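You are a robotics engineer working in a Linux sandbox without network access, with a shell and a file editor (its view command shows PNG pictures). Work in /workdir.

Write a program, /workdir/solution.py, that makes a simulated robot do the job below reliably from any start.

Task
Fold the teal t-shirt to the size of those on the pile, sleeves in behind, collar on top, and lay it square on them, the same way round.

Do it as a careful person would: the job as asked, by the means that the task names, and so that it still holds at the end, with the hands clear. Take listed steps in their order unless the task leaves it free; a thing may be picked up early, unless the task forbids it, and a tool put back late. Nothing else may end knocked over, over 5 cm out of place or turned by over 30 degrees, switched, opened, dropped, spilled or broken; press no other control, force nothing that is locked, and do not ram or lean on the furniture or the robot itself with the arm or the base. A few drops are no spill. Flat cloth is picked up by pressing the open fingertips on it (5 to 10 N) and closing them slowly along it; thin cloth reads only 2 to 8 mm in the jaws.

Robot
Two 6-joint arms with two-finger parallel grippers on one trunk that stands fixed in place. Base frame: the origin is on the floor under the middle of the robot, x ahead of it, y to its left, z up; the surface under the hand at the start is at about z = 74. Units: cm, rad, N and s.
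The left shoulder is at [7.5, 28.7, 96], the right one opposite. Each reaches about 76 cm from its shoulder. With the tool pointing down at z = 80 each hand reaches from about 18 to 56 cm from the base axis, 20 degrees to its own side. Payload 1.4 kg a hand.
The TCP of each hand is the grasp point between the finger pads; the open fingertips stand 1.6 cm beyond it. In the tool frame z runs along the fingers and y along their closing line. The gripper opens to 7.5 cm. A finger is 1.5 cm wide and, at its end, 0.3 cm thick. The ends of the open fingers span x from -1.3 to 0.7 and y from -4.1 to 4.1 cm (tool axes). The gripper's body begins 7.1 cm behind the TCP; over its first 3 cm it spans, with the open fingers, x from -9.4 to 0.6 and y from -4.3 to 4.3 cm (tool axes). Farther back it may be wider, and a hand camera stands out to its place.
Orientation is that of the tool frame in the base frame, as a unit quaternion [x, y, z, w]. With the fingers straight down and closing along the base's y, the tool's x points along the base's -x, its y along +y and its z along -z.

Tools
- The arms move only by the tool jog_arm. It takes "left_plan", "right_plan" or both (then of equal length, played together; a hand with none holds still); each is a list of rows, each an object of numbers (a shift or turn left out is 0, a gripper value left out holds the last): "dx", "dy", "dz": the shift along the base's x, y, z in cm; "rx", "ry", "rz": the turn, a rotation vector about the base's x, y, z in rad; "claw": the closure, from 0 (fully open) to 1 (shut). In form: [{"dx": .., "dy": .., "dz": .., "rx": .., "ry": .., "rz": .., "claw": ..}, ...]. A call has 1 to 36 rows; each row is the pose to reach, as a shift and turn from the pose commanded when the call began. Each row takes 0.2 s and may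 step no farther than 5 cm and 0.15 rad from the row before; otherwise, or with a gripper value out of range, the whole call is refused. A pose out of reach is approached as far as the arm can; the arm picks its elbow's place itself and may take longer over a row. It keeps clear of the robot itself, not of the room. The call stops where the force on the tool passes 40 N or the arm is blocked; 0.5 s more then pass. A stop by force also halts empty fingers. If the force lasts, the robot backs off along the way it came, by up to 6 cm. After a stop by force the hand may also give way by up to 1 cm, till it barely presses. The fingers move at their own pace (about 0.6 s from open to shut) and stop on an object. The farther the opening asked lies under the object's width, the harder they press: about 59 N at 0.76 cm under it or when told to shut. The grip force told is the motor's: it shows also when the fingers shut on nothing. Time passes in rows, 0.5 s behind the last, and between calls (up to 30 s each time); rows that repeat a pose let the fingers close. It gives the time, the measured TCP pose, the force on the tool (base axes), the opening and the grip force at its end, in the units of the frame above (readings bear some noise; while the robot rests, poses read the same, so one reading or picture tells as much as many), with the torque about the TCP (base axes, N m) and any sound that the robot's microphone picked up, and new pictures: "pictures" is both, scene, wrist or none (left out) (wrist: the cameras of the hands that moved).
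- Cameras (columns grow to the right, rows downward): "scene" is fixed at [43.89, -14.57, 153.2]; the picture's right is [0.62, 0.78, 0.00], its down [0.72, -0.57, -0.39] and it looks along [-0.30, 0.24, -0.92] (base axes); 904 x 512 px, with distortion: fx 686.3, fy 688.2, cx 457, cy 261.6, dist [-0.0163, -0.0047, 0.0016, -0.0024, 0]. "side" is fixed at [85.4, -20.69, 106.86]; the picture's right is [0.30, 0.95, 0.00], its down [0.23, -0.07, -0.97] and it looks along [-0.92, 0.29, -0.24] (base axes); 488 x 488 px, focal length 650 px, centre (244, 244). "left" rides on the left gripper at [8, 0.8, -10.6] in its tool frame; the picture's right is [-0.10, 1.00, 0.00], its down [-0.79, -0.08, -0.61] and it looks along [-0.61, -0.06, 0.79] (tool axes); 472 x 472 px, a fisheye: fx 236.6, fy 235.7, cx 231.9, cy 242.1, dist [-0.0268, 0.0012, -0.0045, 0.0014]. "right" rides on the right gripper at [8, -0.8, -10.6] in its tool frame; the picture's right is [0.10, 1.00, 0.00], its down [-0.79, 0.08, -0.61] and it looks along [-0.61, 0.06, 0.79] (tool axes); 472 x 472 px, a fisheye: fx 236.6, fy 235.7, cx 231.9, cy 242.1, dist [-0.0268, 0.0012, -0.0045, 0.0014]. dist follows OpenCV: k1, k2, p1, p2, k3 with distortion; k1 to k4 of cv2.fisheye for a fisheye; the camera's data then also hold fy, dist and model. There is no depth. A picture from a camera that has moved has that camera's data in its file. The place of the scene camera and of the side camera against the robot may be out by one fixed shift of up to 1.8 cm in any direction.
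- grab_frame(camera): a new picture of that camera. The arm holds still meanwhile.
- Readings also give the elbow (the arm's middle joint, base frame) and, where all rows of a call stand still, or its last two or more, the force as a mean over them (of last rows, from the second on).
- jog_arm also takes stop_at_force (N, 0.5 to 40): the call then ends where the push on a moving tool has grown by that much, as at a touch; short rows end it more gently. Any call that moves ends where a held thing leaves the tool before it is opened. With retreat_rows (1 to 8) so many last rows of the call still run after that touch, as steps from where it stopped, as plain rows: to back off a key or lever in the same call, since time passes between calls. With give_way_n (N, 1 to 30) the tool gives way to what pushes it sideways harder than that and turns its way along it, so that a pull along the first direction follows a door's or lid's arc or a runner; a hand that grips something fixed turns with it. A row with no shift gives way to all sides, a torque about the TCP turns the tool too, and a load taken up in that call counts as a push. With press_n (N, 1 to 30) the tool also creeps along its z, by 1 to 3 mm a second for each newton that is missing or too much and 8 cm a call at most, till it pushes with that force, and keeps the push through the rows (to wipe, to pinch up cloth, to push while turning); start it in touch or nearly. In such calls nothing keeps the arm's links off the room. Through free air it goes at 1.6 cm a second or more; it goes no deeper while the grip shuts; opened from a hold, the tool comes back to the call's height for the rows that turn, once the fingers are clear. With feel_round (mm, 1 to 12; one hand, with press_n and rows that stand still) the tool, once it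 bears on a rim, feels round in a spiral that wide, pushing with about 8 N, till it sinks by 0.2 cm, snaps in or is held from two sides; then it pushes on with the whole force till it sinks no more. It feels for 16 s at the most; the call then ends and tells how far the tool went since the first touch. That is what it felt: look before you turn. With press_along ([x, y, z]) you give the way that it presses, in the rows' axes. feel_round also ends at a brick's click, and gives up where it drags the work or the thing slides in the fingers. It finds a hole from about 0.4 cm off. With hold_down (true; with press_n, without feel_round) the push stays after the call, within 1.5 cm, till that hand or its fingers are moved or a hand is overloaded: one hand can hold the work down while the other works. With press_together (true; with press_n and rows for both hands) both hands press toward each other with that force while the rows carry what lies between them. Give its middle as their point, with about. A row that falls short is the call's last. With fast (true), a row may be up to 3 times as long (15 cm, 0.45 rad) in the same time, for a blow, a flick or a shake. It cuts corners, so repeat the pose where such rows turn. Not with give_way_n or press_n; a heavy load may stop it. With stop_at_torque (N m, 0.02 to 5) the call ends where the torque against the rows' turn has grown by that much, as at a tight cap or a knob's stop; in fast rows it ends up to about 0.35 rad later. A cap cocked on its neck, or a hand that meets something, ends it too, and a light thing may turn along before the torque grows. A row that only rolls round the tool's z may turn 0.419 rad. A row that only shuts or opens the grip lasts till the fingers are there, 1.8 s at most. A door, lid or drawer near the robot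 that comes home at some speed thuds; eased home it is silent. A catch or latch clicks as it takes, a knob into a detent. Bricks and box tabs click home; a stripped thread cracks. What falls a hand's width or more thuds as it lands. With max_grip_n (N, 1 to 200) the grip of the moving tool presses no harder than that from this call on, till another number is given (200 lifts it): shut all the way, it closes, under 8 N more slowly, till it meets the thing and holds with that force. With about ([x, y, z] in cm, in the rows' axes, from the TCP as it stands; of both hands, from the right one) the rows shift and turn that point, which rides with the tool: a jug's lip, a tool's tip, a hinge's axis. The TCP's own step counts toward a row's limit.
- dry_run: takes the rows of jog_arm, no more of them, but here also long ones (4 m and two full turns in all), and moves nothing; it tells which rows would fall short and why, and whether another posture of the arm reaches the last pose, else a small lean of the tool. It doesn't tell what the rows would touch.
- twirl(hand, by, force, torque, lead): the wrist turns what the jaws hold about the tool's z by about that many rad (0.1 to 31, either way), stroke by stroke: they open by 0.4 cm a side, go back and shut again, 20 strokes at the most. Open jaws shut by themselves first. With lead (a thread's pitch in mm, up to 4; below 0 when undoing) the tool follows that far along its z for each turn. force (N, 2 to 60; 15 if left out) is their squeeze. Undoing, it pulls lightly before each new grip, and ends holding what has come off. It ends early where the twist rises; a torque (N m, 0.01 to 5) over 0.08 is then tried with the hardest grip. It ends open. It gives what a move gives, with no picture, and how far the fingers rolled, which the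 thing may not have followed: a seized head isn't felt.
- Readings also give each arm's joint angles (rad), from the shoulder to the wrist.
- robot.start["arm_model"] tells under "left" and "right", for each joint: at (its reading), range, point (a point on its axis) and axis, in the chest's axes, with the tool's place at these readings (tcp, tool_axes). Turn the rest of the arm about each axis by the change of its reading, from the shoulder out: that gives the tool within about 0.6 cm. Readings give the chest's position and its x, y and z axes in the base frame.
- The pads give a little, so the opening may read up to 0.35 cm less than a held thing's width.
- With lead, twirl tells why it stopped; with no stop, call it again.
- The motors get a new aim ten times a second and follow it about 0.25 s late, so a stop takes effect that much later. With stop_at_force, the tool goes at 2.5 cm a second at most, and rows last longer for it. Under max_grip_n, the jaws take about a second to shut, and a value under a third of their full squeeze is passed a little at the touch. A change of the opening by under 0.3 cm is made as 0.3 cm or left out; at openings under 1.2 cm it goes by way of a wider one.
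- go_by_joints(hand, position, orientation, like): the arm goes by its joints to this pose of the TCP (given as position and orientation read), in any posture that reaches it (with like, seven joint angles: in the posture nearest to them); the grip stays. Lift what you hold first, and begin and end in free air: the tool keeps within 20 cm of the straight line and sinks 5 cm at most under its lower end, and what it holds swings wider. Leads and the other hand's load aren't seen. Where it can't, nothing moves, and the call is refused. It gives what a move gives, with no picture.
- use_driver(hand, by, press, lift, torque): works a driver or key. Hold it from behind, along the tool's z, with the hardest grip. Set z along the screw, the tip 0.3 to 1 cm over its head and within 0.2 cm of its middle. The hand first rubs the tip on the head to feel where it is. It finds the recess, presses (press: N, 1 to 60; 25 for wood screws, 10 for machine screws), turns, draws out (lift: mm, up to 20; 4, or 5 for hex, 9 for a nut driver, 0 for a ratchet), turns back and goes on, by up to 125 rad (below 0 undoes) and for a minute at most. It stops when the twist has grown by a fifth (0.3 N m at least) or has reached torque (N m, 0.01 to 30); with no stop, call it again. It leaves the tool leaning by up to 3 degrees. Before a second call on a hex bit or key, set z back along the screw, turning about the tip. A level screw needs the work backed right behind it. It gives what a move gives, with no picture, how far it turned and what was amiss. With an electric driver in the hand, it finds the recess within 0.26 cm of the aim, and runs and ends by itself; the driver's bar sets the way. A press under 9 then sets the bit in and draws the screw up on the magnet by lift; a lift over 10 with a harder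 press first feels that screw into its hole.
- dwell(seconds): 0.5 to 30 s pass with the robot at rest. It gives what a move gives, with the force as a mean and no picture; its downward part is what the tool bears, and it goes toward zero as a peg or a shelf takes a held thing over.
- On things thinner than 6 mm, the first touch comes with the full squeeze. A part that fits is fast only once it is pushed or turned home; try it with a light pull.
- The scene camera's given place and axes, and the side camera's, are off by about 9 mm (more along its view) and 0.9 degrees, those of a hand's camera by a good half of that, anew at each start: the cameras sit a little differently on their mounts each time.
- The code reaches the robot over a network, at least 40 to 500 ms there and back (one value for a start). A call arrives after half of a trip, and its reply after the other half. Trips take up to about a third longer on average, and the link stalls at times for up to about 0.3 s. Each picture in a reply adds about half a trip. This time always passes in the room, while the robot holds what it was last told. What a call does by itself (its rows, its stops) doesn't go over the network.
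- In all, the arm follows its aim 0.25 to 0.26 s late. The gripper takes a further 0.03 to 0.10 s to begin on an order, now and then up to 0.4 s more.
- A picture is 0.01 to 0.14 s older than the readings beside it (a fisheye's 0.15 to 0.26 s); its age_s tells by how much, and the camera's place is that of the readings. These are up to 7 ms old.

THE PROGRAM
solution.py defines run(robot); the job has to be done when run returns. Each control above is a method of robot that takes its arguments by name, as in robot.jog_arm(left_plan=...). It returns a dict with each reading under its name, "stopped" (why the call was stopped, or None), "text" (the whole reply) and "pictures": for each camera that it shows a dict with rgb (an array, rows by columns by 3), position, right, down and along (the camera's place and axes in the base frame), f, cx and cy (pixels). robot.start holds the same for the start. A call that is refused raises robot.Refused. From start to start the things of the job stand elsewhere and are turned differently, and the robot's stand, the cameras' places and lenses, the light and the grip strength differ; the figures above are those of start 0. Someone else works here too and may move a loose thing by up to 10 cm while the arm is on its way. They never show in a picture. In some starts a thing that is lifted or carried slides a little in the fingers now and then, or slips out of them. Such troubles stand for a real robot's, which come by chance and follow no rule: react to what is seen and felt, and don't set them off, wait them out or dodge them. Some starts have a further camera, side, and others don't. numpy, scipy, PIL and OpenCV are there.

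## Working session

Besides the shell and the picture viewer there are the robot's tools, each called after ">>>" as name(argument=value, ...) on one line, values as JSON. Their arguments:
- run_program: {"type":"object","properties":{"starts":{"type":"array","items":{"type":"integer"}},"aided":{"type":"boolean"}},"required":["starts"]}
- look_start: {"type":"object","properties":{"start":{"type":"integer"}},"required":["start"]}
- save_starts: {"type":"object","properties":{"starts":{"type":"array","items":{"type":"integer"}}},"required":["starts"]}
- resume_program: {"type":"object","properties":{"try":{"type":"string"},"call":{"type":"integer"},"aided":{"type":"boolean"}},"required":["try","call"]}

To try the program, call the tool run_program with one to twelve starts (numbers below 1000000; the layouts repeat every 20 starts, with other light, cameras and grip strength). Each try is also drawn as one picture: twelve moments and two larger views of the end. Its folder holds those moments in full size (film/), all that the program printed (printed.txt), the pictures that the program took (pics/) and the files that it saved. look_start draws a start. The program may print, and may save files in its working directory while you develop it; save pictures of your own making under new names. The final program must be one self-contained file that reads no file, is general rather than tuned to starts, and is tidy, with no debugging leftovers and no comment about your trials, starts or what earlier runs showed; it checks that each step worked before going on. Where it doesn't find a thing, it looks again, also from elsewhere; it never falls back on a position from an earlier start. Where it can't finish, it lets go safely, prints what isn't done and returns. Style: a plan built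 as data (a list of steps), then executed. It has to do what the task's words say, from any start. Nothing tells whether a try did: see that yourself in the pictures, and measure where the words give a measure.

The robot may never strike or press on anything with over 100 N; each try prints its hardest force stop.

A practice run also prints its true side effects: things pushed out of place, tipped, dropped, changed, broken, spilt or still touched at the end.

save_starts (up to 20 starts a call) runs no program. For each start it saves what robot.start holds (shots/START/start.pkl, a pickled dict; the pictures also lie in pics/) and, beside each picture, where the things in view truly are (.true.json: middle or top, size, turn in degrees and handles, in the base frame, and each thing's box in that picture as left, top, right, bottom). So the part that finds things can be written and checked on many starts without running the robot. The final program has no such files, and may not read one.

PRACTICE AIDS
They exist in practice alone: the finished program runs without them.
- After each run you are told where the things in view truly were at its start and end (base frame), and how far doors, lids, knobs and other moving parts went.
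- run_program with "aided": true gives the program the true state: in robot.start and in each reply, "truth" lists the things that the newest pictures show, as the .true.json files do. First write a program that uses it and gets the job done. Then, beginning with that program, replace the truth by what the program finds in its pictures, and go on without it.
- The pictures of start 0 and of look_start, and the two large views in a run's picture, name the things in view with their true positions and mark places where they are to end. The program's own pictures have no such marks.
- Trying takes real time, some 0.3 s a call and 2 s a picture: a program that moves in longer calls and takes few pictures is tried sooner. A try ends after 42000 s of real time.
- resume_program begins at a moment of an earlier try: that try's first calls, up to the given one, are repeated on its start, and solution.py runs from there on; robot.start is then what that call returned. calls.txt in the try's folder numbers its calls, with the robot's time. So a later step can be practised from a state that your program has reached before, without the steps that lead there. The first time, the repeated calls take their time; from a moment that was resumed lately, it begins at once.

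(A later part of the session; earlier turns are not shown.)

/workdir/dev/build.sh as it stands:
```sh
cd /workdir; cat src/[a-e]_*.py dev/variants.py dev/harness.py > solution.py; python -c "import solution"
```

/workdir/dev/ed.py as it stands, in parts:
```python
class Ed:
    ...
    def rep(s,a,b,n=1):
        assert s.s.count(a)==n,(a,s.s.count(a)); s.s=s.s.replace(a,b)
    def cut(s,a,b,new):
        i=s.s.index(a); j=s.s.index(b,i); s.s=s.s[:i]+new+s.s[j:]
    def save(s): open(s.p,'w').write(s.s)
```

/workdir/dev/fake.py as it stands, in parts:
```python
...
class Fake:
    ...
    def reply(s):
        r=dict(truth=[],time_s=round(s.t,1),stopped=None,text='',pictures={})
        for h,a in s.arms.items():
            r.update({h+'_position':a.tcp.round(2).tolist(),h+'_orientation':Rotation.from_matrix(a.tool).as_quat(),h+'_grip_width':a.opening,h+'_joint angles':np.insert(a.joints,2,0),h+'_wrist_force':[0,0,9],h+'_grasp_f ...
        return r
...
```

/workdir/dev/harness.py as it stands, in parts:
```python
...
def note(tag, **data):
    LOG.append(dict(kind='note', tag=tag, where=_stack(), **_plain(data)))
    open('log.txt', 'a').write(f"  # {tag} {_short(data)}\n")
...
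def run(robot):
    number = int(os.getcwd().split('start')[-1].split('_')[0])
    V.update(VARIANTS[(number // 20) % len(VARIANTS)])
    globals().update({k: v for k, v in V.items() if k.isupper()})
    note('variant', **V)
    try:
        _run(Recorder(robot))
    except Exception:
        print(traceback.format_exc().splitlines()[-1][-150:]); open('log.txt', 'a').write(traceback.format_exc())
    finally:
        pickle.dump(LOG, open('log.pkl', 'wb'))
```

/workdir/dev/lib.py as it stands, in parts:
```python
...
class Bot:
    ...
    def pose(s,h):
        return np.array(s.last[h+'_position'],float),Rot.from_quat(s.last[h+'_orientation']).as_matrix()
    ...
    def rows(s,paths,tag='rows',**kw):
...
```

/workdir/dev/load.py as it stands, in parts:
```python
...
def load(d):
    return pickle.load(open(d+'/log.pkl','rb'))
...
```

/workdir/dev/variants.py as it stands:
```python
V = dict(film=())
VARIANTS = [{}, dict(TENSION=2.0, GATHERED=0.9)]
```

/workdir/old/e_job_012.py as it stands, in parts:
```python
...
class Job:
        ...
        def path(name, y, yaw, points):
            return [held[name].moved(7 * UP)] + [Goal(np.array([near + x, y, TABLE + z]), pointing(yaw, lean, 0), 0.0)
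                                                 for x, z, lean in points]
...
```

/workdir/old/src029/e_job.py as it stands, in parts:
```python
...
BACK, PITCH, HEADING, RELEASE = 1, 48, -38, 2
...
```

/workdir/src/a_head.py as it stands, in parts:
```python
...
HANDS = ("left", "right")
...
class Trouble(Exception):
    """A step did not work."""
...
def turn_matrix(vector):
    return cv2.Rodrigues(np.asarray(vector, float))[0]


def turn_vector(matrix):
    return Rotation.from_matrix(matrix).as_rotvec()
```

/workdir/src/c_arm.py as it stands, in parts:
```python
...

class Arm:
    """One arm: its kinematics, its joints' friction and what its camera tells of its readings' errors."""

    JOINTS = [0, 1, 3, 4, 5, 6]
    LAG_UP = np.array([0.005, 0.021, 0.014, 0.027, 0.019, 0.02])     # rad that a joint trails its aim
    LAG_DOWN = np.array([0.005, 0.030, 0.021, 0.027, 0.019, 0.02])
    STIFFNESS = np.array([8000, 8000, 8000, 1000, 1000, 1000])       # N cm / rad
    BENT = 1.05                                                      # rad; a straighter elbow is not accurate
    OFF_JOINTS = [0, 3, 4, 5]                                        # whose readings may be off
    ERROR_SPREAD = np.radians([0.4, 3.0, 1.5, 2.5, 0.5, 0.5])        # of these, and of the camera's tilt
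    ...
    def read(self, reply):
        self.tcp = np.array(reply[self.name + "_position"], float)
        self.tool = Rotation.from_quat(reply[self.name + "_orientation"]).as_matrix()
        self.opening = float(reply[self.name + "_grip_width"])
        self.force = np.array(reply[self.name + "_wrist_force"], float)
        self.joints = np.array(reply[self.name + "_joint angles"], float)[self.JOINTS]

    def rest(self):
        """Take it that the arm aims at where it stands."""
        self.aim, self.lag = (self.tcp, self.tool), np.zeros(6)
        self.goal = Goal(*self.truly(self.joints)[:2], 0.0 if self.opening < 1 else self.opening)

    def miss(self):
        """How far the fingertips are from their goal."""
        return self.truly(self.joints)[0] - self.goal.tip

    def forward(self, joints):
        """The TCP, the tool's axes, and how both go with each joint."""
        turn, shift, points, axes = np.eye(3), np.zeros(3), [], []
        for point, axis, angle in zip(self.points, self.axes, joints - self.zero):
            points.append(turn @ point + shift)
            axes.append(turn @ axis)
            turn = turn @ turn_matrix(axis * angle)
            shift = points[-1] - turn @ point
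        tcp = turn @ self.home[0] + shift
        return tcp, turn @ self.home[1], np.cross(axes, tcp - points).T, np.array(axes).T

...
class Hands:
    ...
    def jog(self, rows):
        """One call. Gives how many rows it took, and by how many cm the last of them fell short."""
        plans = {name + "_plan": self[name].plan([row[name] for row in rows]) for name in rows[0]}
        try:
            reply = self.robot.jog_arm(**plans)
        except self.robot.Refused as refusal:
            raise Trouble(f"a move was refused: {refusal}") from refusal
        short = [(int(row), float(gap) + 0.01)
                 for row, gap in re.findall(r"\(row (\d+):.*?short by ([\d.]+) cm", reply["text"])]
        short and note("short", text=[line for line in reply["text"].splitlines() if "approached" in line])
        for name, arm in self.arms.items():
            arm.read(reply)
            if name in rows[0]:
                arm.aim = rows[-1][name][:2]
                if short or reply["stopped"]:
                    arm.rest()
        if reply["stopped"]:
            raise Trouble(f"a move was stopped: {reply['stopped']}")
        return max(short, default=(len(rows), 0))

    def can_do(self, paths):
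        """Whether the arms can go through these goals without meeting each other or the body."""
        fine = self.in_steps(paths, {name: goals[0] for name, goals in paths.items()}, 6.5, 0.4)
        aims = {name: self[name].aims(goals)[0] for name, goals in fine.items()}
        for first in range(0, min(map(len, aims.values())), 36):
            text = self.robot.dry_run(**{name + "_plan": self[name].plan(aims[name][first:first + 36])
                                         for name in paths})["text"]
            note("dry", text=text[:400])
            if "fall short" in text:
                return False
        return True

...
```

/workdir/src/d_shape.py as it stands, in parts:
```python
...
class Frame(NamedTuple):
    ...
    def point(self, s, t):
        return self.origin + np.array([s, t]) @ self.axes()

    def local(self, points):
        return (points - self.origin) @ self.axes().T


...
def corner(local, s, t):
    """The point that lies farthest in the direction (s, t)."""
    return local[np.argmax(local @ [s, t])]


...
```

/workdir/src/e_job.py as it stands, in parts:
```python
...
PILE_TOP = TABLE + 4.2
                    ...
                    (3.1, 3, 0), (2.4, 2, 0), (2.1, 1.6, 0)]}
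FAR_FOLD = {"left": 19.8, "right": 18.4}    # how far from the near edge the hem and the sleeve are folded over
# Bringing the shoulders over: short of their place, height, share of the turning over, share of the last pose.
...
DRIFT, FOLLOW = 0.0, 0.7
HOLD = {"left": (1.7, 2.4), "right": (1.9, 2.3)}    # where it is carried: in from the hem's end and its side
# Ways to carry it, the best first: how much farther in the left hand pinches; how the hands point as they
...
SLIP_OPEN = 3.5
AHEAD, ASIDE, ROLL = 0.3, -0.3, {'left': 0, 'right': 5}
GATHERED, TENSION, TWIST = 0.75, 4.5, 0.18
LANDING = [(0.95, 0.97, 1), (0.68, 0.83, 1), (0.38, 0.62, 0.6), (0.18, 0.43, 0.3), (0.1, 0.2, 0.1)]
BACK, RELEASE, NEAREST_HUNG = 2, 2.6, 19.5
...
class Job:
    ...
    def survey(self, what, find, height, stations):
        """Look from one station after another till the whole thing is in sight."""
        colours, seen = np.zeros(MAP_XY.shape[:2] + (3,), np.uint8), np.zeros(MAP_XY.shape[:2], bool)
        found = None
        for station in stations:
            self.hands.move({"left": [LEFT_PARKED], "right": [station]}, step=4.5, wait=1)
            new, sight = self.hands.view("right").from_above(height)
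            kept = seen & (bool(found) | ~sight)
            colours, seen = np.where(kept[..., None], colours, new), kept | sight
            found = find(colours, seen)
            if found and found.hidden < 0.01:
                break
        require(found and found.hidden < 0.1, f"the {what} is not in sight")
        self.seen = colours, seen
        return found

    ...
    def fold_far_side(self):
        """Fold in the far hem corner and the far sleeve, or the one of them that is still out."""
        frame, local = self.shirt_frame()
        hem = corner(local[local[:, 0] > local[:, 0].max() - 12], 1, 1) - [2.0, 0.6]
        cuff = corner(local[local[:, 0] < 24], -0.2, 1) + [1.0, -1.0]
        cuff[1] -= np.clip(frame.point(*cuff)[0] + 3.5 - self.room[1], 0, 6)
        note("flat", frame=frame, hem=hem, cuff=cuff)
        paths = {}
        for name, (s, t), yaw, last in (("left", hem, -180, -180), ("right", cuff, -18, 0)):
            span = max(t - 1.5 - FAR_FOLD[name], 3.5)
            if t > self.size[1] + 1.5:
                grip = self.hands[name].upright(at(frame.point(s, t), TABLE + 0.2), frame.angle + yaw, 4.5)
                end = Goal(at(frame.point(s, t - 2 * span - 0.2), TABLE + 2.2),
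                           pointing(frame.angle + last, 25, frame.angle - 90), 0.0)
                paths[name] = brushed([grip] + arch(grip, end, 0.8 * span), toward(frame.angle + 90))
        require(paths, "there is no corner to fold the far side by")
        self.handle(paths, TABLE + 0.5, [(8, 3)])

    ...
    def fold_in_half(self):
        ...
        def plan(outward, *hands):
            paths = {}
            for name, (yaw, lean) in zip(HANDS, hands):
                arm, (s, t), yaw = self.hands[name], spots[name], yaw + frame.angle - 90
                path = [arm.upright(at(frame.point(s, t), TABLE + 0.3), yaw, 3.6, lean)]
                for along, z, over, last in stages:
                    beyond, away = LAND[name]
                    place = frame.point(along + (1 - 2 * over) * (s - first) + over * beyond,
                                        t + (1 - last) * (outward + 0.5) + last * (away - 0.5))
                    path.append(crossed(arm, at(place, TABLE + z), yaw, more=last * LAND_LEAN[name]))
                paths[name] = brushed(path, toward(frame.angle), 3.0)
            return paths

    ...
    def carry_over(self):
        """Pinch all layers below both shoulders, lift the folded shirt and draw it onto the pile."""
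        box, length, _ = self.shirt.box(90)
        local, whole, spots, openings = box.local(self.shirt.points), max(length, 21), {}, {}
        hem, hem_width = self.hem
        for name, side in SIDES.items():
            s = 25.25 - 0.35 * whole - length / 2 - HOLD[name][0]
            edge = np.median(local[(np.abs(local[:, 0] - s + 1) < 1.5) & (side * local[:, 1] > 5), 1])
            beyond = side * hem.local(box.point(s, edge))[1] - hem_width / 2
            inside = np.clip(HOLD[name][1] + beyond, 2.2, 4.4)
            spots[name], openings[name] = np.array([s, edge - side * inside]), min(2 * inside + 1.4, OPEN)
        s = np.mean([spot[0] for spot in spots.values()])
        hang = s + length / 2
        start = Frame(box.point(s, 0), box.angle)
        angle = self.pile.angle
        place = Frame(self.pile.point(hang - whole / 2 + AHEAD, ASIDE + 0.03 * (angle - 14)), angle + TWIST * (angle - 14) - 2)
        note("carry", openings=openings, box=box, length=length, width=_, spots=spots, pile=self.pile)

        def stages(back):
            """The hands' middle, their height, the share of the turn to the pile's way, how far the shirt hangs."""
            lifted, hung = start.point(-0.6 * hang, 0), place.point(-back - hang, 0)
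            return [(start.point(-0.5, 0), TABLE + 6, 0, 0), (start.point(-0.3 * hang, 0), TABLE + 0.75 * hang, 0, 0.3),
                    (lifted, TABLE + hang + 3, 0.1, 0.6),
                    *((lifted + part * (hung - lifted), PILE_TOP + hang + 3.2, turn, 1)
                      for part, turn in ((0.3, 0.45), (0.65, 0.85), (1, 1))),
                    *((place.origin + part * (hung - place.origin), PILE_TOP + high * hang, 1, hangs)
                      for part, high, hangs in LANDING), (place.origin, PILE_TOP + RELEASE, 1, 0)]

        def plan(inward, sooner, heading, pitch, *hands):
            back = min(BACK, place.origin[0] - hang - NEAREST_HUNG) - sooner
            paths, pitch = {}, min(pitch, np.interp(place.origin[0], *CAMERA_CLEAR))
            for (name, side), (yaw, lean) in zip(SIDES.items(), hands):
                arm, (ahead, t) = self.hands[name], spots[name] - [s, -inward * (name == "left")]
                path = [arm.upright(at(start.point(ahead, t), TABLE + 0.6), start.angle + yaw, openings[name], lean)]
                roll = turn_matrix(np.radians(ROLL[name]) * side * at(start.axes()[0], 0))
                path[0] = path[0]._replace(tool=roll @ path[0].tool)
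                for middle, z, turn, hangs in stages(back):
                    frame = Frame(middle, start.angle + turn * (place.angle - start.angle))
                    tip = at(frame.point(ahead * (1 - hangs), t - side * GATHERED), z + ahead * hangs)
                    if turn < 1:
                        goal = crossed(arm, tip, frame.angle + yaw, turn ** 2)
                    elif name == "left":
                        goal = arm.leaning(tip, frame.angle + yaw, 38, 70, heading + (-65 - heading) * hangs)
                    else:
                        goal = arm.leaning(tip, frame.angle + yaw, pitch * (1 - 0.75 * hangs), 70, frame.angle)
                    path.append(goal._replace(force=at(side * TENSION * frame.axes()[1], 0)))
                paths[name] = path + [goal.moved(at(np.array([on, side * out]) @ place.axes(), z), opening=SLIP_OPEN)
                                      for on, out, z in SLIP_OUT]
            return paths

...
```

View /workdir/view/s.jpg

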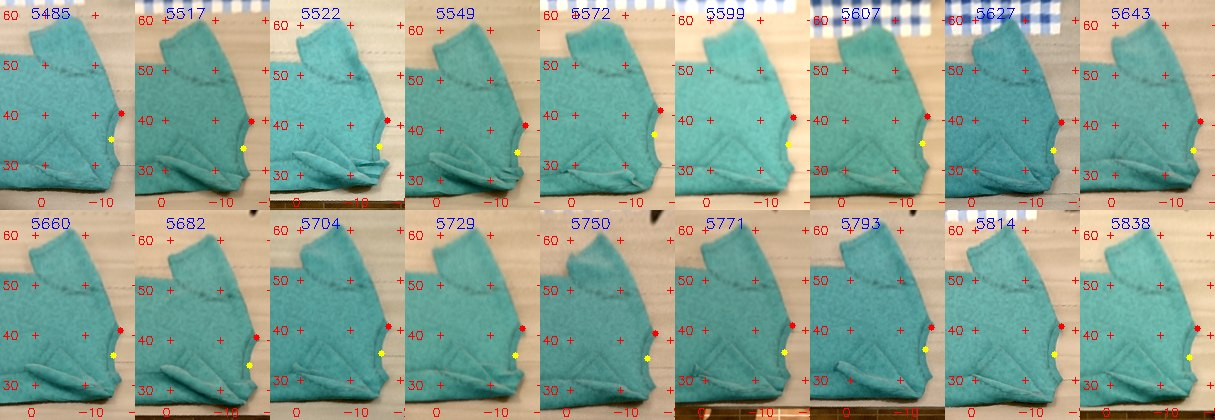

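```bash
cd /workdir; for r in 025 026 027 028 029 030 031 032 033 034; do for d in runs/${r}_*; do grep -h "While trying\|Not done" $d/printed.txt 2>/dev/null | sed "s|^|$(basename $d) |" | cut -c1-190; done; done | grep -v "square the shoulders (\|earlier step" ; python - <<'E'
exec(open('dev/load.py').read())
M=[]
for d in sorted(glob.glob('runs/03[34]_*')):
    L=load(d); M+=[max(np.linalg.norm(e['left']),np.linalg.norm(e['right'])) for e in L if e.get('tag')=='miss' and 'survey' in e['where']]
print(np.percentile(M,[50,90,97,99,100]).round(2).tolist())
E
```

```text
025_start3645 While trying to lay the shirt square on the pile: the shirt cannot be taken up from the pile again.
025_start3645 While trying to lay the shirt square on the pile: the shirt cannot be taken up from the pile again.
025_start3645 Not done: lay the shirt square on the pile (the shirt is not folded to the pile's size).
025_start3666 While trying to fold the far side in: the shirt is not where it was seen.
025_start3666 While trying to fold the far side in: the shirt is not where it was seen.
025_start3711 While trying to lay the shirt square on the pile: the shirt cannot be taken up from the pile again.
025_start3711 While trying to lay the shirt square on the pile: the shirt cannot be taken up from the pile again.
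025_start3711 Not done: lay the shirt square on the pile (the shirt does not lie square on the pile).
025_start3757 Not done: slide the pile back to its place (the pile is not back in its place).
025_start3787 While trying to lay the shirt square on the pile: the shirt cannot be taken up from the pile again.
025_start3787 While trying to lay the shirt square on the pile: the shirt cannot be taken up from the pile again.
025_start3787 Not done: lay the shirt square on the pile (the shirt is not folded to the pile's size).
025_start3812 While trying to lay the shirt square on the pile: the shirt cannot be taken up from the pile again.
025_start3812 While trying to lay the shirt square on the pile: the shirt cannot be taken up from the pile again.
025_start3812 Not done: lay the shirt square on the pile (the shirt is not folded to the pile's size).
025_start3820 While trying to lay the shirt square on the pile: the shirt cannot be taken up from the pile again.
026_start3868 Not done: lay the shirt square on the pile (the shirt is not folded to the pile's size).
026_start3891 Not done: lay the shirt square on the pile (the shirt is not folded to the pile's size).
026_start3987 Not done: lay the shirt square on the pile (the shirt is not folded to the pile's size).
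026_start4039 Not done: lay the shirt square on the pile (the shirt is not folded to the pile's size).
027_start4082 Not done: lay the shirt square on the pile (the shirt is not folded to the pile's size).
027_start4152 While trying to find the shirt and the pile: the pile is not in sight.
027_start4152 While trying to find the shirt and the pile: the pile is not in sight.
027_start4152 While trying to find the shirt and the pile: the pile is not in sight.
027_start4152 Not done: find the shirt and the pile (the shirt or the pile is not in sight).
027_start4243 While trying to lay the shirt square on the pile: the arms cannot get there together.
027_start4243 While trying to lay the shirt square on the pile: the arms cannot get there together.
027_start4243 While trying to lay the shirt square on the pile: the arms cannot get there together.
027_start4243 Not done: lay the shirt square on the pile (the shirt still lies on the table).
029_start4445 Not done: lay the shirt square on the pile (the shirt is not folded to the pile's size).
029_start4467 While trying to lay the shirt square on the pile: the arms cannot get there together.
029_start4467 While trying to lay the shirt square on the pile: the arms cannot get there together.
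029_start4467 While trying to lay the shirt square on the pile: the arms cannot get there together.
029_start4467 Not done: lay the shirt square on the pile (the shirt still lies on the table).
029_start4526 Not done: lay the shirt square on the pile (the shirt is not folded to the pile's size).
029_start4553 Not done: lay the shirt square on the pile (the shirt does not lie square on the pile).
029_start4635 Not done: lay the shirt square on the pile (the shirt is not folded to the pile's size).
031_start5067 While trying to lay the shirt square on the pile: a move was stopped: stopped in row 3 (right hand): the force on the tool passed its limit at 47 N (the readings are from after
032_start5147 While trying to lay the shirt square on the pile: the arms cannot get there together.
032_start5147 While trying to lay the shirt square on the pile: the arms cannot get there together.
032_start5147 While trying to lay the shirt square on the pile: the arms cannot get there together.
032_start5147 Not done: lay the shirt square on the pile (the shirt still lies on the table).
034_start5607 While trying to slide the pile back to its place: a move was stopped: stopped in row 18 (right hand): the force on the tool passed its limit at 40 N (the readings are from afte
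[0.36, 0.53, 0.67, 3.44, 4.0]
```

```bash
cd /workdir; python - <<'E'
exec(open('dev/load.py').read())
n=0
for d in sorted(glob.glob('runs/02[5-9]_*')+glob.glob('runs/03*')):
    if not os.path.exists(d+'/log.pkl'): continue
    L=load(d); last={}; touched={}; n+=1
    for e in L:
        if 'reply' not in e: continue
        if e['kind']=='jog_arm' and not any(w in e['where'] for w in('survey','aim_at')): touched={k:True for k in last}
        for t in e['reply'].get('truth') or []:
            k=t['name']; c=np.array(t['centre'][:2])
            if k in last and np.linalg.norm(c-last[k])>1.5 and (not touched.get(k) or ('teal' not in k and 'folded' not in k)): print(d[5:],k,last[k],c,e['where'][:50])
            last[k]=c; touched[k]=False
print(n)
E
```

```text
107
```

```bash
cd /workdir; mkdir -p old/src034; cp src/*.py old/src034/; python - <<'E'
exec(open('dev/ed.py').read())
e=Ed('src/c_arm.py')
e.cut('''        short = [(int(row), float(gap) + 0.01)''','''    def can_do(self''','''        short = re.findall(r"(left|right) hand out of reach.*?\\(row (\\d+):.*?short by ([\\d.]+) cm", reply["text"])
        short and note("short", text=[line for line in reply["text"].splitlines() if "approached" in line])
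        done = max((int(row) for _, row, _ in short), default=len(rows))
        gaps = {name: float(gap) + 0.01 for name, _, gap in short}
        for name, arm in self.arms.items():
            arm.read(reply)
            if name in rows[0] and reply["stopped"]:
                arm.rest()
            elif name in rows[0]:
                arm.aim = short_of(rows[done - 1][name], rows[done - 2][name] if done > 1 else arm.aim,
                                   gaps.get(name, 0))
        if reply["stopped"]:
            raise Trouble(f"a move was stopped: {reply['stopped']}")
        return done, max(gaps.values(), default=0)

''')
e.rep('''class Arm:
''','''def short_of(pose, before, gap):
    """The TCP and the tool's axes so many cm short of a pose, on the way from the one before."""
    part = min(gap / (np.linalg.norm(before[0] - pose[0]) + 1e-6), 1)
    return pose[0] + part * (before[0] - pose[0]), turn_matrix(part * turn_vector(before[1] @ pose[1].T)) @ pose[1]


class Arm:
''')
e.rep('''    def forward(self, joints):
''','''    def take_stock(self):
        """In free air: if the hand stands off its goal, the robot's aim is another than was taken."""
        if np.linalg.norm(self.miss()) > 1.2:
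            self.aim = self.forward(self.joints + self.lag)[:2]

    def forward(self, joints):
''')
e.save()
e=Ed('src/e_job.py')
e.rep('''step=4.5, wait=1)
            new, sight''','''step=4.5, wait=1)
            for name in HANDS:
                self.hands[name].take_stock()
            new, sight''')
e.rep('''FAR_FOLD = {"left": 19.8, "right": 18.4}    # how far from the near edge the hem and the sleeve are folded over''',
'''HEM_FOLD, SLEEVE_FOLD = 19.8, 19.1      # how far from the near edge the hem and the sleeve are folded over''')
e.rep('''        note("flat", frame=frame, hem=hem, cuff=cuff)
        paths = {}
        for name, (s, t), yaw, last in (("left", hem, -180, -180), ("right", cuff, -18, 0)):
            span = max(t - 1.5 - FAR_FOLD[name], 3.5)''','''        collar = corner(local[(local[:, 1] > 11) & (local[:, 1] < 19)], -1, 0)[1]
        note("flat", frame=frame, hem=hem, cuff=cuff, collar=collar)
        paths = {}
        for name, (s, t), fold, yaw, last in (("left", hem, HEM_FOLD, -180, -180),
                                              ("right", cuff, SLEEVE_FOLD + 0.6 * (collar - 14.3), -18, 0)):
            span = max(t - 1.5 - fold, 3.5)''')
e.rep('''place = frame.point(along + (1 - 2 * over) * (s - first) + over * beyond,''','''place = frame.point(along + (1 - 2 * over) * (s - first) + over * (beyond + LONGER),''')
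e.rep('''HOLD = {"left": (1.7, 2.4), "right": (1.9, 2.3)}''','''LONGER, ARC, LAST_DRAG, PITCH, PAUSE, DEEPER = 0.0, 0.0, 1.7, 0, 0, 0.0
HOLD = {"left": (1.7, 2.4), "right": (1.9, 2.6)}''')
e.rep("angle + TWIST * (angle - 14) - 2)","angle + TWIST * (angle - 14) - 6.3)")
e.rep("AHEAD, ASIDE, ROLL = 0.3, -0.3,","AHEAD, ASIDE, ROLL = 0.3, 0.0,")
e.rep("GATHERED, TENSION, TWIST = 0.75, 4.5, 0.18","GATHERED, TENSION, TWIST = 0.85, 3.0, 0.18")
e.rep("LANDING = [(0.95, 0.97, 1), (0.68, 0.83, 1), (0.38, 0.62, 0.6), (0.18, 0.43, 0.3), (0.1, 0.2, 0.1)]",
"LANDING = [(0.945, 0.97, 0.04, 1), (0.645, 0.83, 0.1, 1), (0.31, 0.62, 0.1, 0.6), (0.09, 0.43, 0.06, 0.3), (0, 0.2, 0, 0.1)]")
e.rep('''            lifted, hung = start.point(-0.6 * hang, 0), place.point(-back - hang, 0)
''','''            lifted, hung, down = start.point(-0.6 * hang, 0), place.point(-back - hang, 0), place.point(-LAST_DRAG, 0)
''')
e.rep('''                    *((place.origin + part * (hung - place.origin), PILE_TOP + high * hang, 1, hangs)
                      for part, high, hangs in LANDING),''','''                    *((down + part * (hung - down), PILE_TOP + (high + ARC * more) * hang, 1, hangs)
                      for part, high, more, hangs in LANDING),''')
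e.rep("paths, pitch = {}, min(pitch, np.interp","paths, pitch = {}, min(pitch + PITCH, np.interp")
e.rep("s = 25.25 - 0.35 * whole - length / 2 - HOLD[name][0]","s = 25.25 - 0.35 * whole - length / 2 - HOLD[name][0] - DEEPER")
e.rep('''        note("carry", openings''','''        note("carry", place=place, hang=hang, openings''')
e.save()
e=Ed('dev/harness.py')
e.rep("    V.update(VARIANTS[(number // 20) % len(VARIANTS)])\n","    V.update(variant(number))\n")
e.save()
open('dev/variants.py','w').write('''V = dict(film=('carry_over',))
RANGES = dict(BACK=(1, 7), ARC=(-1, 1), LAST_DRAG=(0.3, 3.2), TENSION=(1, 4.5), LONGER=(-0.9, 0.3), PITCH=(-12, 8))
def variant(number):
    """Latin hypercube over the twelve consecutive blocks of a batch."""
    k = number // 20; rng = np.random.default_rng(k // 12)
    best = min((np.array([rng.permutation(12) for _ in RANGES]) for _ in range(400)), key=lambda P: np.abs(np.corrcoef(P) - np.eye(len(P))).max())
    return {name: round(lo + (hi - lo) * (best[i, k % 12] + 0.5) / 12, 2) for i, (name, (lo, hi)) in enumerate(RANGES.items())}
''')
E
cat dev/build.sh dev/fake.py | head -70; sed -n '/def jog/,/def can_do/p' src/c_arm.py
```

```text
cd /workdir; cat src/[a-e]_*.py dev/variants.py dev/harness.py > solution.py; python -c "import solution"
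# kinematic stand-in: canned flat shapes, no physics; only to catch coding errors
import sys,pickle,os,copy; sys.path.insert(0,'/workdir'); import numpy as np, cv2
import solution as S; sys.path.insert(0,'/workdir/dev'); import cm
from scipy.spatial.transform import Rotation
num=int(sys.argv[1]); start=pickle.load(open(f'/workdir/shots/4/start.pkl','rb'))
d=f'/tmp/fake_start{num}'; os.makedirs(d,exist_ok=True); os.chdir(d); open('log.txt','w')
def poly(P): return np.int32([[(x+20)*4,(y+100)*4] for x,y in P])
F=S.Frame(np.array([35.,-14]),90); PF=S.Frame(np.array([28.,-32]),10)
def fr(P,F=F): return [F.point(*p) for p in P]
STATES=[[(33.5,19),(42,18),(47,16.5),(44.5,5),(49,2),(51,7),(56.5,7),(52,-5),(44,-15),(36,-22),(32,-22),(30.5,-19)],
 fr([(-1.5,-5.2),(0,0),(-1.5,5.2),(2.1,13.4),(8,26),(15.5,21.5),(16,16.7),(41.1,16.5),(41.1,-9),(0.7,-9.3)]),
 fr([(-1.5,-5.2),(0,0),(-1.5,5.2),(0.7,9.4),(41.1,9),(41.1,-9),(0.7,-9.3)]),
 fr([(25,-5.2),(23.5,0),(25,5.2),(23,9.4),(3,9),(3,-9),(23,-9.3)]),
 fr([(0,-9),(0,9),(21,9),(23,5),(22,0),(23,-5),(21,-9)],PF),
 fr([(0,-9),(0,9),(21,9),(23,5),(22,0),(23,-5),(21,-9)],S.Frame(PF.point(2,1),4)),
 fr([(0,-9),(0,9),(21,9),(23,5),(22,0),(23,-5),(21,-9)],PF)]
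class Fake:
    class Refused(Exception): pass
    def __init__(s):
        s.start=copy.deepcopy(start); s.arms={h:S.Arm(h,start) for h in S.HANDS}; s.t=0; s.state=0
        s.cmd={h:(a.tcp,a.tool) for h,a in s.arms.items()}
        s.cam={h:start['pictures'][h] for h in S.HANDS}
        s.rel={h:((np.array(c['position'])-s.cmd[h][0])@s.cmd[h][1],np.array([c[n] for n in('right','down','along')])@s.cmd[h][1]) for h,c in s.cam.items()}
        s.start['pictures']={h:s.pic(h) for h in S.HANDS}
    def pic(s,h):
        a=s.arms[h]; c=dict(s.cam[h]); c['position']=a.tcp+a.tool@s.rel[h][0]; c['right'],c['down'],c['along']=s.rel[h][1]@a.tool.T
        m=np.zeros((800,600,3),np.uint8); m[:]=(120,70,30); m[160:640,160:480]=(200,180,150)
        cv2.fillPoly(m,[poly(fr([(0,-9),(0,9),(21.5,9),(21.5,-9)],PF))],(230,175,30)); cv2.circle(m,tuple(map(int,poly([PF.point(8,0)])[0])),15,(240,130,70),-1)
        cv2.fillPoly(m,[poly(STATES[min(s.state,6)])],(40,140,125))
        if s.state==3: cv2.circle(m,tuple(map(int,poly([F.point(12.5+3*(s.t<70),0)])[0])),14,(240,130,70),-1)
        v=S.View.__new__(S.View); v.focal=np.array([c['f'],c['fy']]); v.centre=np.array([c['cx'],c['cy']]); v.dist=np.array(c['dist']); v.axes=np.array([c['right'],c['down'],c['along']])
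        r=v.rays(np.stack(np.meshgrid(np.arange(472.),np.arange(472.)),-1)); k=(75-c['position'][2])/np.minimum(r[...,2],-1e-3)
        c['rgb']=cv2.remap(m,np.float32((c['position'][0]+k*r[...,0]+20)*4),np.float32((c['position'][1]+k*r[...,1]+100)*4),1); return c
    def reply(s):
        r=dict(truth=[],time_s=round(s.t,1),stopped=None,text='',pictures={})
        for h,a in s.arms.items():
            r.update({h+'_position':a.tcp.round(2).tolist(),h+'_orientation':Rotation.from_matrix(a.tool).as_quat(),h+'_grip_width':a.opening,h+'_joint angles':np.insert(a.joints,2,0),h+'_wrist_force':[0,0,9],h+'_grasp_force':0})
        return r
    def grab_frame(s,camera): s.t+=0.3; r=s.reply(); r['pictures']={camera:s.pic(camera)} if camera in S.HANDS else {}; return r
    def dwell(s,seconds): return s.reply()
    def dry_run(s,**kw): return dict(text='')
    def jog_arm(s,**kw):
        opened=False; Q={h:[a.joints] for h,a in s.arms.items()}
        for h,a in s.arms.items():
            if h+'_plan' not in kw: continue
            assert 1<=len(kw[h+'_plan'])<=36
            p0,R0=s.cmd[h]; lp,lR=p0,R0
            for row in kw[h+'_plan']:
                p=p0+[row['dx'],row['dy'],row['dz']]; R=S.turn_matrix([row['rx'],row['ry'],row['rz']])@R0
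                assert np.linalg.norm(p-lp)<=5 and np.linalg.norm(S.turn_vector(R@lR.T))<=0.15; lp,lR=p,R
                q,miss,_=a.solve(S.Goal(p+S.TIP*R[:,2],R,0),a.joints)
                if miss>1.5: print('unreachable',h,p,miss)
                e=q-a.joints; a.joints=np.where(e>a.LAG_UP,q-a.LAG_UP,np.where(e<-a.LAG_DOWN,q+a.LAG_DOWN,a.joints))
                tip,tool=a.truly(a.joints)[:2]
                if tip[2]<74.2: a.joints=a.solve(S.Goal(S.at(tip,74.2),tool,0),a.joints)[0]
                Q[h].append(q); w=max(0.3,7.5*(1-row['claw'])); opened|=a.opening<0.5 and w>0.5 and h=='right'; a.opening=w
            s.cmd[h]=(p,R); a.tcp,a.tool=a.forward(a.joints)[:2]; n=len(kw[h+'_plan'])
        c=[cm.clearance(s.arms,{h:q[min(i,len(q)-1)] for h,q in Q.items()}) for i in range(n+1)]; c=np.array([(a,min(b.values())) for a,b in c])
        if c.min()<1.5: print('tight',S._stack(),c.min(0).round(1),c.argmin(0),n)
        s.state+=opened; s.t+=0.2*n+0.8
        return s.reply()
S.View.mount=lambda s:None
S.run(Fake()); print(open('log.txt').read()[-int(sys.argv[2]):])
    def jog(self, rows):
        """One call. Gives how many rows it took, and by how many cm the last of them fell short."""
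        plans = {name + "_plan": self[name].plan([row[name] for row in rows]) for name in rows[0]}
        try:
            reply = self.robot.jog_arm(**plans)
        except self.robot.Refused as refusal:
            raise Trouble(f"a move was refused: {refusal}") from refusal
        short = re.findall(r"(left|right) hand out of reach.*?\(row (\d+):.*?short by ([\d.]+) cm", reply["text"])
        short and note("short", text=[line for line in reply["text"].splitlines() if "approached" in line])
        done = max((int(row) for _, row, _ in short), default=len(rows))
        gaps = {name: float(gap) + 0.01 for name, _, gap in short}
        for name, arm in self.arms.items():
            arm.read(reply)
            if name in rows[0] and reply["stopped"]:
                arm.rest()
            elif name in rows[0]:
                arm.aim = short_of(rows[done - 1][name], rows[done - 2][name] if done > 1 else arm.aim,
                                   gaps.get(name, 0))
        if reply["stopped"]:
            raise Trouble(f"a move was stopped: {reply['stopped']}")
        return done, max(gaps.values(), default=0)

    def can_do(self, paths):
```

```bash
cd /workdir; sh dev/build.sh; python dev/fake.py 6000 900; python - <<'E'
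exec(open('dev/variants.py').read())
for k,l in enumerate([0,1,2,4,5,6,8,9,10,12,15,17]): print(6000+20*k+l,variant(6000+20*k+l))
E
```

```text
The shirt lies folded on the pile.
=[45.01, -22.77, 80.8] F=[0, 0, 9] w=0.3 g=0
  # miss {'right': [-0.01, 0.01, 0.0]}
73 jog_arm square_shoulders/let_go/move/jog t=127.8 real=9 stop=None | r n=4 p=[45.01, -22.77, 80.8] F=[0, 0, 9] w=4.0 g=0
  # miss {'right': [-0.01, 0.01, 0.0]}
74 jog_arm square_shoulders/let_go/move/jog t=129.4 real=9 stop=None | r n=4 p=[45.04, -22.77, 87.2] F=[0, 0, 9] w=4.0 g=0
  # miss {'right': [0.02, 0.02, -0.0]}
75 jog_arm square_shoulders/look_on_pile/look_at_shirt/survey/move/jog t=131.6 real=9 stop=None | l n=7 p=[33.0, 36.11, 94.6] F=[0, 0, 9] w=7.5 g=0 | r n=7 p=[32.81, -30.05, 101.58] F=[0, 0, 9] w=7.5 g=0
  # miss {'left': [0.04, 0.01, -0.0], 'right': [0.23, -0.0, 0.01]}
76 grab_frame square_shoulders/look_on_pile/look_at_shirt/survey/view t=131.9 real=9 stop=None
  # placed {'beneath': [[0.98, 0.06], -2.0], 'overhang': [[0.22, -0.96], [-1.8, -0.95]], 'ways': [[2.5, -0.27], [2.05, 1.1]]}
Traceback (most recent call last):
  File "<stdin>", line 2, in <module>
  File "<string>", line 5, in variant
NameError: name 'np' is not defined
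```

```bash
cd /workdir; sed -i "s/V = dict(film=('carry_over',))/V = dict(film=('carry_over',), SQUARE_OVER=9)/" dev/variants.py; sh dev/build.sh; python - <<'E'
import numpy as np
exec(open('dev/variants.py').read())
for k,l in enumerate([0,1,2,4,5,6,8,9,10,12,15,17]): print(6000+20*k+l,variant(6000+20*k+l))
E
```

```text
6000 {'BACK': np.float64(2.25), 'ARC': np.float64(0.08), 'LAST_DRAG': np.float64(1.63), 'TENSION': np.float64(2.02), 'LONGER': np.float64(-0.65), 'PITCH': np.float64(7.17)}
6021 {'BACK': np.float64(3.75), 'ARC': np.float64(0.58), 'LAST_DRAG': np.float64(3.08), 'TENSION': np.float64(3.19), 'LONGER': np.float64(-0.35), 'PITCH': np.float64(-6.17)}
6042 {'BACK': np.float64(5.25), 'ARC': np.float64(0.42), 'LAST_DRAG': np.float64(2.35), 'TENSION': np.float64(2.6), 'LONGER': np.float64(-0.85), 'PITCH': np.float64(-4.5)}
6064 {'BACK': np.float64(1.25), 'ARC': np.float64(0.75), 'LAST_DRAG': np.float64(2.6), 'TENSION': np.float64(1.73), 'LONGER': np.float64(-0.55), 'PITCH': np.float64(-9.5)}
6085 {'BACK': np.float64(5.75), 'ARC': np.float64(-0.75), 'LAST_DRAG': np.float64(1.15), 'TENSION': np.float64(2.31), 'LONGER': np.float64(-0.25), 'PITCH': np.float64(-11.17)}
6106 {'BACK': np.float64(6.75), 'ARC': np.float64(-0.25), 'LAST_DRAG': np.float64(2.84), 'TENSION': np.float64(1.44), 'LONGER': np.float64(0.25), 'PITCH': np.float64(5.5)}
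6128 {'BACK': np.float64(3.25), 'ARC': np.float64(0.92), 'LAST_DRAG': np.float64(1.39), 'TENSION': np.float64(3.48), 'LONGER': np.float64(0.15), 'PITCH': np.float64(2.17)}
6149 {'BACK': np.float64(4.25), 'ARC': np.float64(-0.42), 'LAST_DRAG': np.float64(2.11), 'TENSION': np.float64(4.06), 'LONGER': np.float64(-0.45), 'PITCH': np.float64(-7.83)}
6170 {'BACK': np.float64(2.75), 'ARC': np.float64(0.25), 'LAST_DRAG': np.float64(0.66), 'TENSION': np.float64(2.9), 'LONGER': np.float64(0.05), 'PITCH': np.float64(-1.17)}
6192 {'BACK': np.float64(1.75), 'ARC': np.float64(-0.92), 'LAST_DRAG': np.float64(1.87), 'TENSION': np.float64(4.35), 'LONGER': np.float64(-0.15), 'PITCH': np.float64(-2.83)}
6215 {'BACK': np.float64(4.75), 'ARC': np.float64(-0.58), 'LAST_DRAG': np.float64(0.9), 'TENSION': np.float64(1.15), 'LONGER': np.float64(-0.75), 'PITCH': np.float64(0.5)}
6237 {'BACK': np.float64(6.25), 'ARC': np.float64(-0.08), 'LAST_DRAG': np.float64(0.42), 'TENSION': np.float64(3.77), 'LONGER': np.float64(-0.05), 'PITCH': np.float64(3.83)}
```

>>> run_program(starts=[6000,6021,6042,6064,6085,6106,6128,6149,6170,6192,6215,6237], aided=true)

```text
start 6000: the program ran to its end; ended at 161 s after 68 calls; force stops 0; side effects: none; picture: runs/035_start6000/film.png
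truly, at the start (base frame, cm): teal t-shirt middle [39.4, 2.7, 75.2], its own corners (two of the hem, then the upper outer ends) [[42.2, 21.0, 75.1], [38.6, 17.2, 74.2], [52.2, 10.7, 74.9], [43.3, -6.2, 74.6]], the middle of its top edge [45.2, -14.0, 74.2], 47% lying open; folded yellow t-shirt middle [45.3, -38.8, 77.1], turned -102.0 degrees; folded white t-shirt middle [45.1, -38.8, 75.0], turned -104.0 degrees
truly, at the end (base frame, cm): teal t-shirt middle [44.5, -37.4, 79.5], its own corners (two of the hem, then the upper outer ends) [[52.7, -35.1, 78.9], [48.2, -43.6, 79.1], [49.4, -38.0, 78.7], [47.2, -38.3, 79.8]], the middle of its top edge [55.9, -40.2, 78.3], 31% lying open; folded yellow t-shirt middle [44.9, -37.3, 77.1], turned -110.0 degrees; folded white t-shirt middle [44.6, -37.3, 75.0], turned -107.0 degrees; wooden cruet stand middle [73.6, -34.0, 75.3], turned 90.0 degrees
The shirt lies folded on the pile.

start 6021: the program ran to its end; ended at 171 s after 73 calls; force stops 0; side effects: none; picture: runs/035_start6021/film.png
truly, at the start (base frame, cm): teal t-shirt middle [35.4, 1.2, 75.2], its own corners (two of the hem, then the upper outer ends) [[38.2, 19.5, 75.1], [34.6, 15.7, 74.2], [48.2, 9.2, 74.9], [39.3, -7.7, 74.6]], the middle of its top edge [41.2, -15.5, 74.2], 47% lying open; folded yellow t-shirt middle [37.7, -45.8, 77.1], turned -79.0 degrees; folded white t-shirt middle [37.7, -44.8, 75.0], turned -81.0 degrees
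truly, at the end (base frame, cm): teal t-shirt middle [36.4, -43.9, 79.5], its own corners (two of the hem, then the upper outer ends) [[41.8, -39.0, 79.5], [42.0, -47.2, 79.1], [40.3, -41.4, 78.9], [36.3, -41.2, 81.1]], the middle of its top edge [48.1, -41.2, 78.3], 31% lying open; folded yellow t-shirt middle [37.6, -44.9, 77.1], turned -81.0 degrees; folded white t-shirt middle [37.6, -43.9, 75.0], turned -82.0 degrees
Not done: square the shoulders (the shirt's edges are off the pile's).

start 6042: the program ran to its end; ended at 144 s after 75 calls; force stops 0; side effects: none; picture: runs/035_start6042/film.png
truly, at the start (base frame, cm): teal t-shirt middle [46.5, -1.5, 75.2], its own corners (two of the hem, then the upper outer ends) [[50.9, 16.5, 75.1], [46.9, 13.0, 74.2], [59.9, 5.4, 74.8], [49.7, -10.7, 74.6]], the middle of its top edge [50.9, -18.7, 74.2], 47% lying open; folded yellow t-shirt middle [42.2, -40.6, 77.1], turned -84.0 degrees; folded white t-shirt middle [42.2, -39.9, 75.0], turned -87.0 degrees
truly, at the end (base frame, cm): teal t-shirt middle [42.2, -39.4, 79.7], its own corners (two of the hem, then the upper outer ends) [[48.5, -34.8, 78.9], [47.7, -43.8, 79.1], [46.3, -37.4, 78.7], [43.6, -38.8, 80.3]], the middle of its top edge [53.7, -38.0, 78.3], 29% lying open; folded yellow t-shirt middle [42.3, -39.9, 77.1], turned -85.0 degrees; folded white t-shirt middle [42.5, -39.4, 75.0], turned -86.0 degrees
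The shirt lies folded on the pile.

start 6064: the program ran to its end; ended at 147 s after 68 calls; force stops 0; side effects: none; picture: runs/035_start6064/film.png
truly, at the start (base frame, cm): teal t-shirt middle [39.6, -1.8, 75.2], its own corners (two of the hem, then the upper outer ends) [[47.1, 15.1, 75.1], [42.6, 12.4, 74.2], [54.1, 2.6, 74.8], [41.0, -11.5, 74.6]], the middle of its top edge [40.8, -19.5, 74.2], 47% lying open; folded yellow t-shirt middle [38.6, -40.8, 77.1], turned -78.0 degrees; folded white t-shirt middle [38.5, -39.9, 75.0], turned -80.0 degrees
truly, at the end (base frame, cm): teal t-shirt middle [37.7, -39.9, 79.5], its own corners (two of the hem, then the upper outer ends) [[43.1, -33.8, 79.1], [45.3, -44.1, 79.2], [41.4, -37.0, 78.6], [41.2, -40.2, 79.2]], the middle of its top edge [49.2, -38.9, 78.3], 30% lying open; folded yellow t-shirt middle [38.3, -39.5, 77.1], turned -79.0 degrees; folded white t-shirt middle [38.3, -39.0, 75.0], turned -80.0 degrees
The shirt lies folded on the pile.

start 6085: the program ran to its end; ended at 139 s after 56 calls; force stops 0; side effects: none; picture: runs/035_start6085/film.png
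truly, at the start (base frame, cm): teal t-shirt middle [36.2, 10.5, 75.2], its own corners (two of the hem, then the upper outer ends) [[44.6, 27.1, 75.1], [39.9, 24.5, 74.2], [50.9, 14.2, 74.8], [37.2, 0.8, 74.6]], the middle of its top edge [36.6, -7.2, 74.2], 47% lying open; folded yellow t-shirt middle [36.0, -27.9, 77.1], turned -92.0 degrees; folded white t-shirt middle [35.9, -27.8, 75.0], turned -95.0 degrees
truly, at the end (base frame, cm): teal t-shirt middle [34.8, -27.3, 79.5], its own corners (two of the hem, then the upper outer ends) [[40.4, -23.5, 79.3], [40.1, -31.9, 79.0], [39.2, -24.1, 79.3], [37.0, -28.1, 79.9]], the middle of its top edge [46.7, -27.7, 78.3], 29% lying open; folded yellow t-shirt middle [36.0, -27.9, 77.1], turned -92.0 degrees; folded white t-shirt middle [35.9, -27.8, 75.0], turned -95.0 degrees
The shirt lies folded on the pile.

start 6106: the program ran to its end; ended at 142 s after 72 calls; force stops 0; side effects: none; picture: runs/035_start6106/film.png
truly, at the start (base frame, cm): teal t-shirt middle [33.9, -9.5, 75.2], its own corners (two of the hem, then the upper outer ends) [[41.1, 7.6, 75.1], [36.7, 4.7, 74.2], [48.3, -4.8, 74.8], [35.5, -19.1, 74.6]], the middle of its top edge [35.5, -27.2, 74.2], 47% lying open; folded yellow t-shirt middle [44.9, -46.7, 77.1], turned -95.0 degrees; folded white t-shirt middle [44.7, -46.8, 75.0], turned -98.0 degrees
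truly, at the end (base frame, cm): teal t-shirt middle [44.3, -45.7, 79.7], its own corners (two of the hem, then the upper outer ends) [[50.1, -41.0, 79.7], [47.5, -52.6, 79.7], [48.9, -44.7, 79.3], [47.6, -48.1, 79.3]], the middle of its top edge [52.1, -47.7, 78.3], 27% lying open; folded yellow t-shirt middle [45.1, -45.3, 77.1], turned -98.0 degrees; folded white t-shirt middle [44.8, -45.8, 75.0], turned -98.0 degrees; wooden cruet stand middle [73.6, -44.0, 75.3], turned 90.0 degrees
The shirt lies folded on the pile.

start 6128: the program ran to its end; ended at 146 s after 69 calls; force stops 0; side effects: none; picture: runs/035_start6128/film.png
truly, at the start (base frame, cm): teal t-shirt middle [42.7, -8.5, 75.2], its own corners (two of the hem, then the upper outer ends) [[49.6, 8.7, 75.1], [45.2, 5.8, 74.2], [57.0, -3.6, 74.8], [44.5, -18.1, 74.6]], the middle of its top edge [44.6, -26.1, 74.2], 47% lying open; folded yellow t-shirt middle [38.4, -49.8, 77.1], turned -105.0 degrees; folded white t-shirt middle [38.2, -49.6, 75.0], turned -107.0 degrees
truly, at the end (base frame, cm): teal t-shirt middle [38.3, -48.4, 79.6], its own corners (two of the hem, then the upper outer ends) [[44.3, -46.6, 79.1], [41.8, -54.3, 79.1], [43.1, -46.8, 79.3], [40.8, -48.7, 80.1]], the middle of its top edge [50.2, -49.5, 78.3], 29% lying open; folded yellow t-shirt middle [38.8, -48.6, 77.1], turned -106.0 degrees; folded white t-shirt middle [38.7, -48.8, 75.0], turned -106.0 degrees
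Not done: square the shoulders (the shirt has not the pile's size).

start 6149: the program ran to its end; ended at 135 s after 68 calls; force stops 0; side effects: none; picture: runs/035_start6149/film.png
truly, at the start (base frame, cm): teal t-shirt middle [42.6, 7.1, 75.2], its own corners (two of the hem, then the upper outer ends) [[46.1, 25.3, 75.1], [42.3, 21.6, 74.2], [55.7, 14.7, 74.8], [46.2, -2.0, 74.6]], the middle of its top edge [47.8, -9.9, 74.2], 47% lying open; folded yellow t-shirt middle [47.8, -35.4, 77.1], turned -77.0 degrees; folded white t-shirt middle [47.7, -34.5, 75.0], turned -79.0 degrees
truly, at the end (base frame, cm): teal t-shirt middle [46.7, -34.6, 79.6], its own corners (two of the hem, then the upper outer ends) [[50.9, -27.4, 79.3], [51.9, -35.8, 79.0], [50.8, -30.6, 78.7], [46.8, -33.3, 79.1]], the middle of its top edge [58.4, -31.2, 78.3], 31% lying open; folded yellow t-shirt middle [47.2, -34.3, 77.1], turned -75.0 degrees; folded white t-shirt middle [47.2, -33.8, 75.0], turned -77.0 degrees; wooden cruet stand middle [73.6, -29.0, 75.3], turned 90.0 degrees
The shirt lies folded on the pile.

start 6170: the program ran to its end; ended at 138 s after 68 calls; force stops 0; side effects: none; picture: runs/035_start6170/film.png
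truly, at the start (base frame, cm): teal t-shirt middle [33.3, 0.1, 75.2], its own corners (two of the hem, then the upper outer ends) [[39.2, 17.7, 75.1], [34.9, 14.5, 74.2], [47.3, 5.9, 74.8], [35.7, -9.4, 74.6]], the middle of its top edge [36.2, -17.4, 74.2], 48% lying open; folded yellow t-shirt middle [45.3, -40.6, 77.1], turned -74.0 degrees; folded white t-shirt middle [45.2, -39.9, 75.0], turned -76.0 degrees
truly, at the end (base frame, cm): teal t-shirt middle [44.0, -39.9, 79.7], its own corners (two of the hem, then the upper outer ends) [[47.9, -34.2, 79.3], [48.6, -41.9, 79.0], [48.0, -37.2, 78.6], [45.1, -39.0, 79.9]], the middle of its top edge [56.0, -38.0, 78.3], 29% lying open; folded yellow t-shirt middle [44.8, -39.2, 77.1], turned -77.0 degrees; folded white t-shirt middle [44.7, -38.8, 75.0], turned -78.0 degrees; wooden cruet stand middle [73.6, -39.0, 75.3], turned 90.0 degrees
The shirt lies folded on the pile.

start 6192: the program ran to its end; ended at 154 s after 74 calls; force stops 0; side effects: none; picture: runs/035_start6192/film.png
truly, at the start (base frame, cm): teal t-shirt middle [30.5, -2.2, 75.2], its own corners (two of the hem, then the upper outer ends) [[37.9, 14.8, 75.1], [33.4, 12.0, 74.2], [44.9, 2.4, 74.9], [32.0, -11.8, 74.6]], the middle of its top edge [31.9, -19.9, 74.2], 47% lying open; folded yellow t-shirt middle [38.1, -39.6, 77.1], turned -104.0 degrees; folded white t-shirt middle [38.0, -39.4, 75.0], turned -106.0 degrees; wooden cruet stand middle [68.6, -39.0, 75.3], turned 90.0 degrees
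truly, at the end (base frame, cm): teal t-shirt middle [38.2, -38.1, 79.5], its own corners (two of the hem, then the upper outer ends) [[45.7, -35.2, 79.1], [41.8, -43.8, 79.6], [41.3, -40.0, 78.7], [40.2, -40.1, 80.0]], the middle of its top edge [49.7, -41.7, 78.3], 30% lying open; folded yellow t-shirt middle [38.5, -38.3, 77.1], turned -110.0 degrees; folded white t-shirt middle [38.3, -38.1, 75.0], turned -110.0 degrees
The shirt lies folded on the pile.

start 6215: the program ran to its end; ended at 134 s after 70 calls; force stops 0; side effects: none; picture: runs/035_start6215/film.png
truly, at the start (base frame, cm): teal t-shirt middle [37.8, 2.6, 75.2], its own corners (two of the hem, then the upper outer ends) [[47.2, 18.6, 75.1], [42.4, 16.4, 74.2], [52.7, 5.3, 74.9], [38.1, -7.2, 74.6]], the middle of its top edge [37.0, -15.1, 74.2], 47% lying open; folded yellow t-shirt middle [40.2, -36.1, 77.1], turned -91.0 degrees; folded white t-shirt middle [40.0, -36.0, 75.0], turned -94.0 degrees
truly, at the end (base frame, cm): teal t-shirt middle [39.4, -34.4, 79.6], its own corners (two of the hem, then the upper outer ends) [[45.9, -29.5, 79.2], [45.0, -38.0, 79.1], [43.5, -31.1, 79.0], [42.3, -34.9, 79.4]], the middle of its top edge [51.4, -35.2, 78.3], 29% lying open; folded yellow t-shirt middle [40.1, -34.9, 77.1], turned -91.0 degrees; folded white t-shirt middle [40.0, -34.9, 75.0], turned -92.0 degrees
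The shirt lies folded on the pile.

start 6237: the program ran to its end; ended at 142 s after 70 calls; force stops 0; side effects: none; picture: runs/035_start6237/film.png
truly, at the start (base frame, cm): teal t-shirt middle [37.2, -8.7, 75.2], its own corners (two of the hem, then the upper outer ends) [[39.5, 9.7, 75.1], [36.0, 5.8, 74.2], [49.8, -0.3, 74.9], [41.4, -17.5, 74.6]], the middle of its top edge [43.5, -25.3, 74.2], 47% lying open; folded yellow t-shirt middle [40.4, -47.6, 77.1], turned -74.0 degrees; folded white t-shirt middle [40.2, -46.8, 75.0], turned -76.0 degrees
truly, at the end (base frame, cm): teal t-shirt middle [40.1, -46.5, 79.6], its own corners (two of the hem, then the upper outer ends) [[43.2, -42.6, 79.0], [45.1, -48.7, 79.3], [43.9, -41.4, 79.0], [41.6, -46.4, 79.3]], the middle of its top edge [51.9, -43.4, 78.2], 29% lying open; folded yellow t-shirt middle [40.3, -46.4, 77.1], turned -74.0 degrees; folded white t-shirt middle [40.3, -46.1, 75.0], turned -75.0 degrees; wooden cruet stand middle [68.6, -44.0, 75.3], turned 90.0 degrees
The shirt lies folded on the pile.
```

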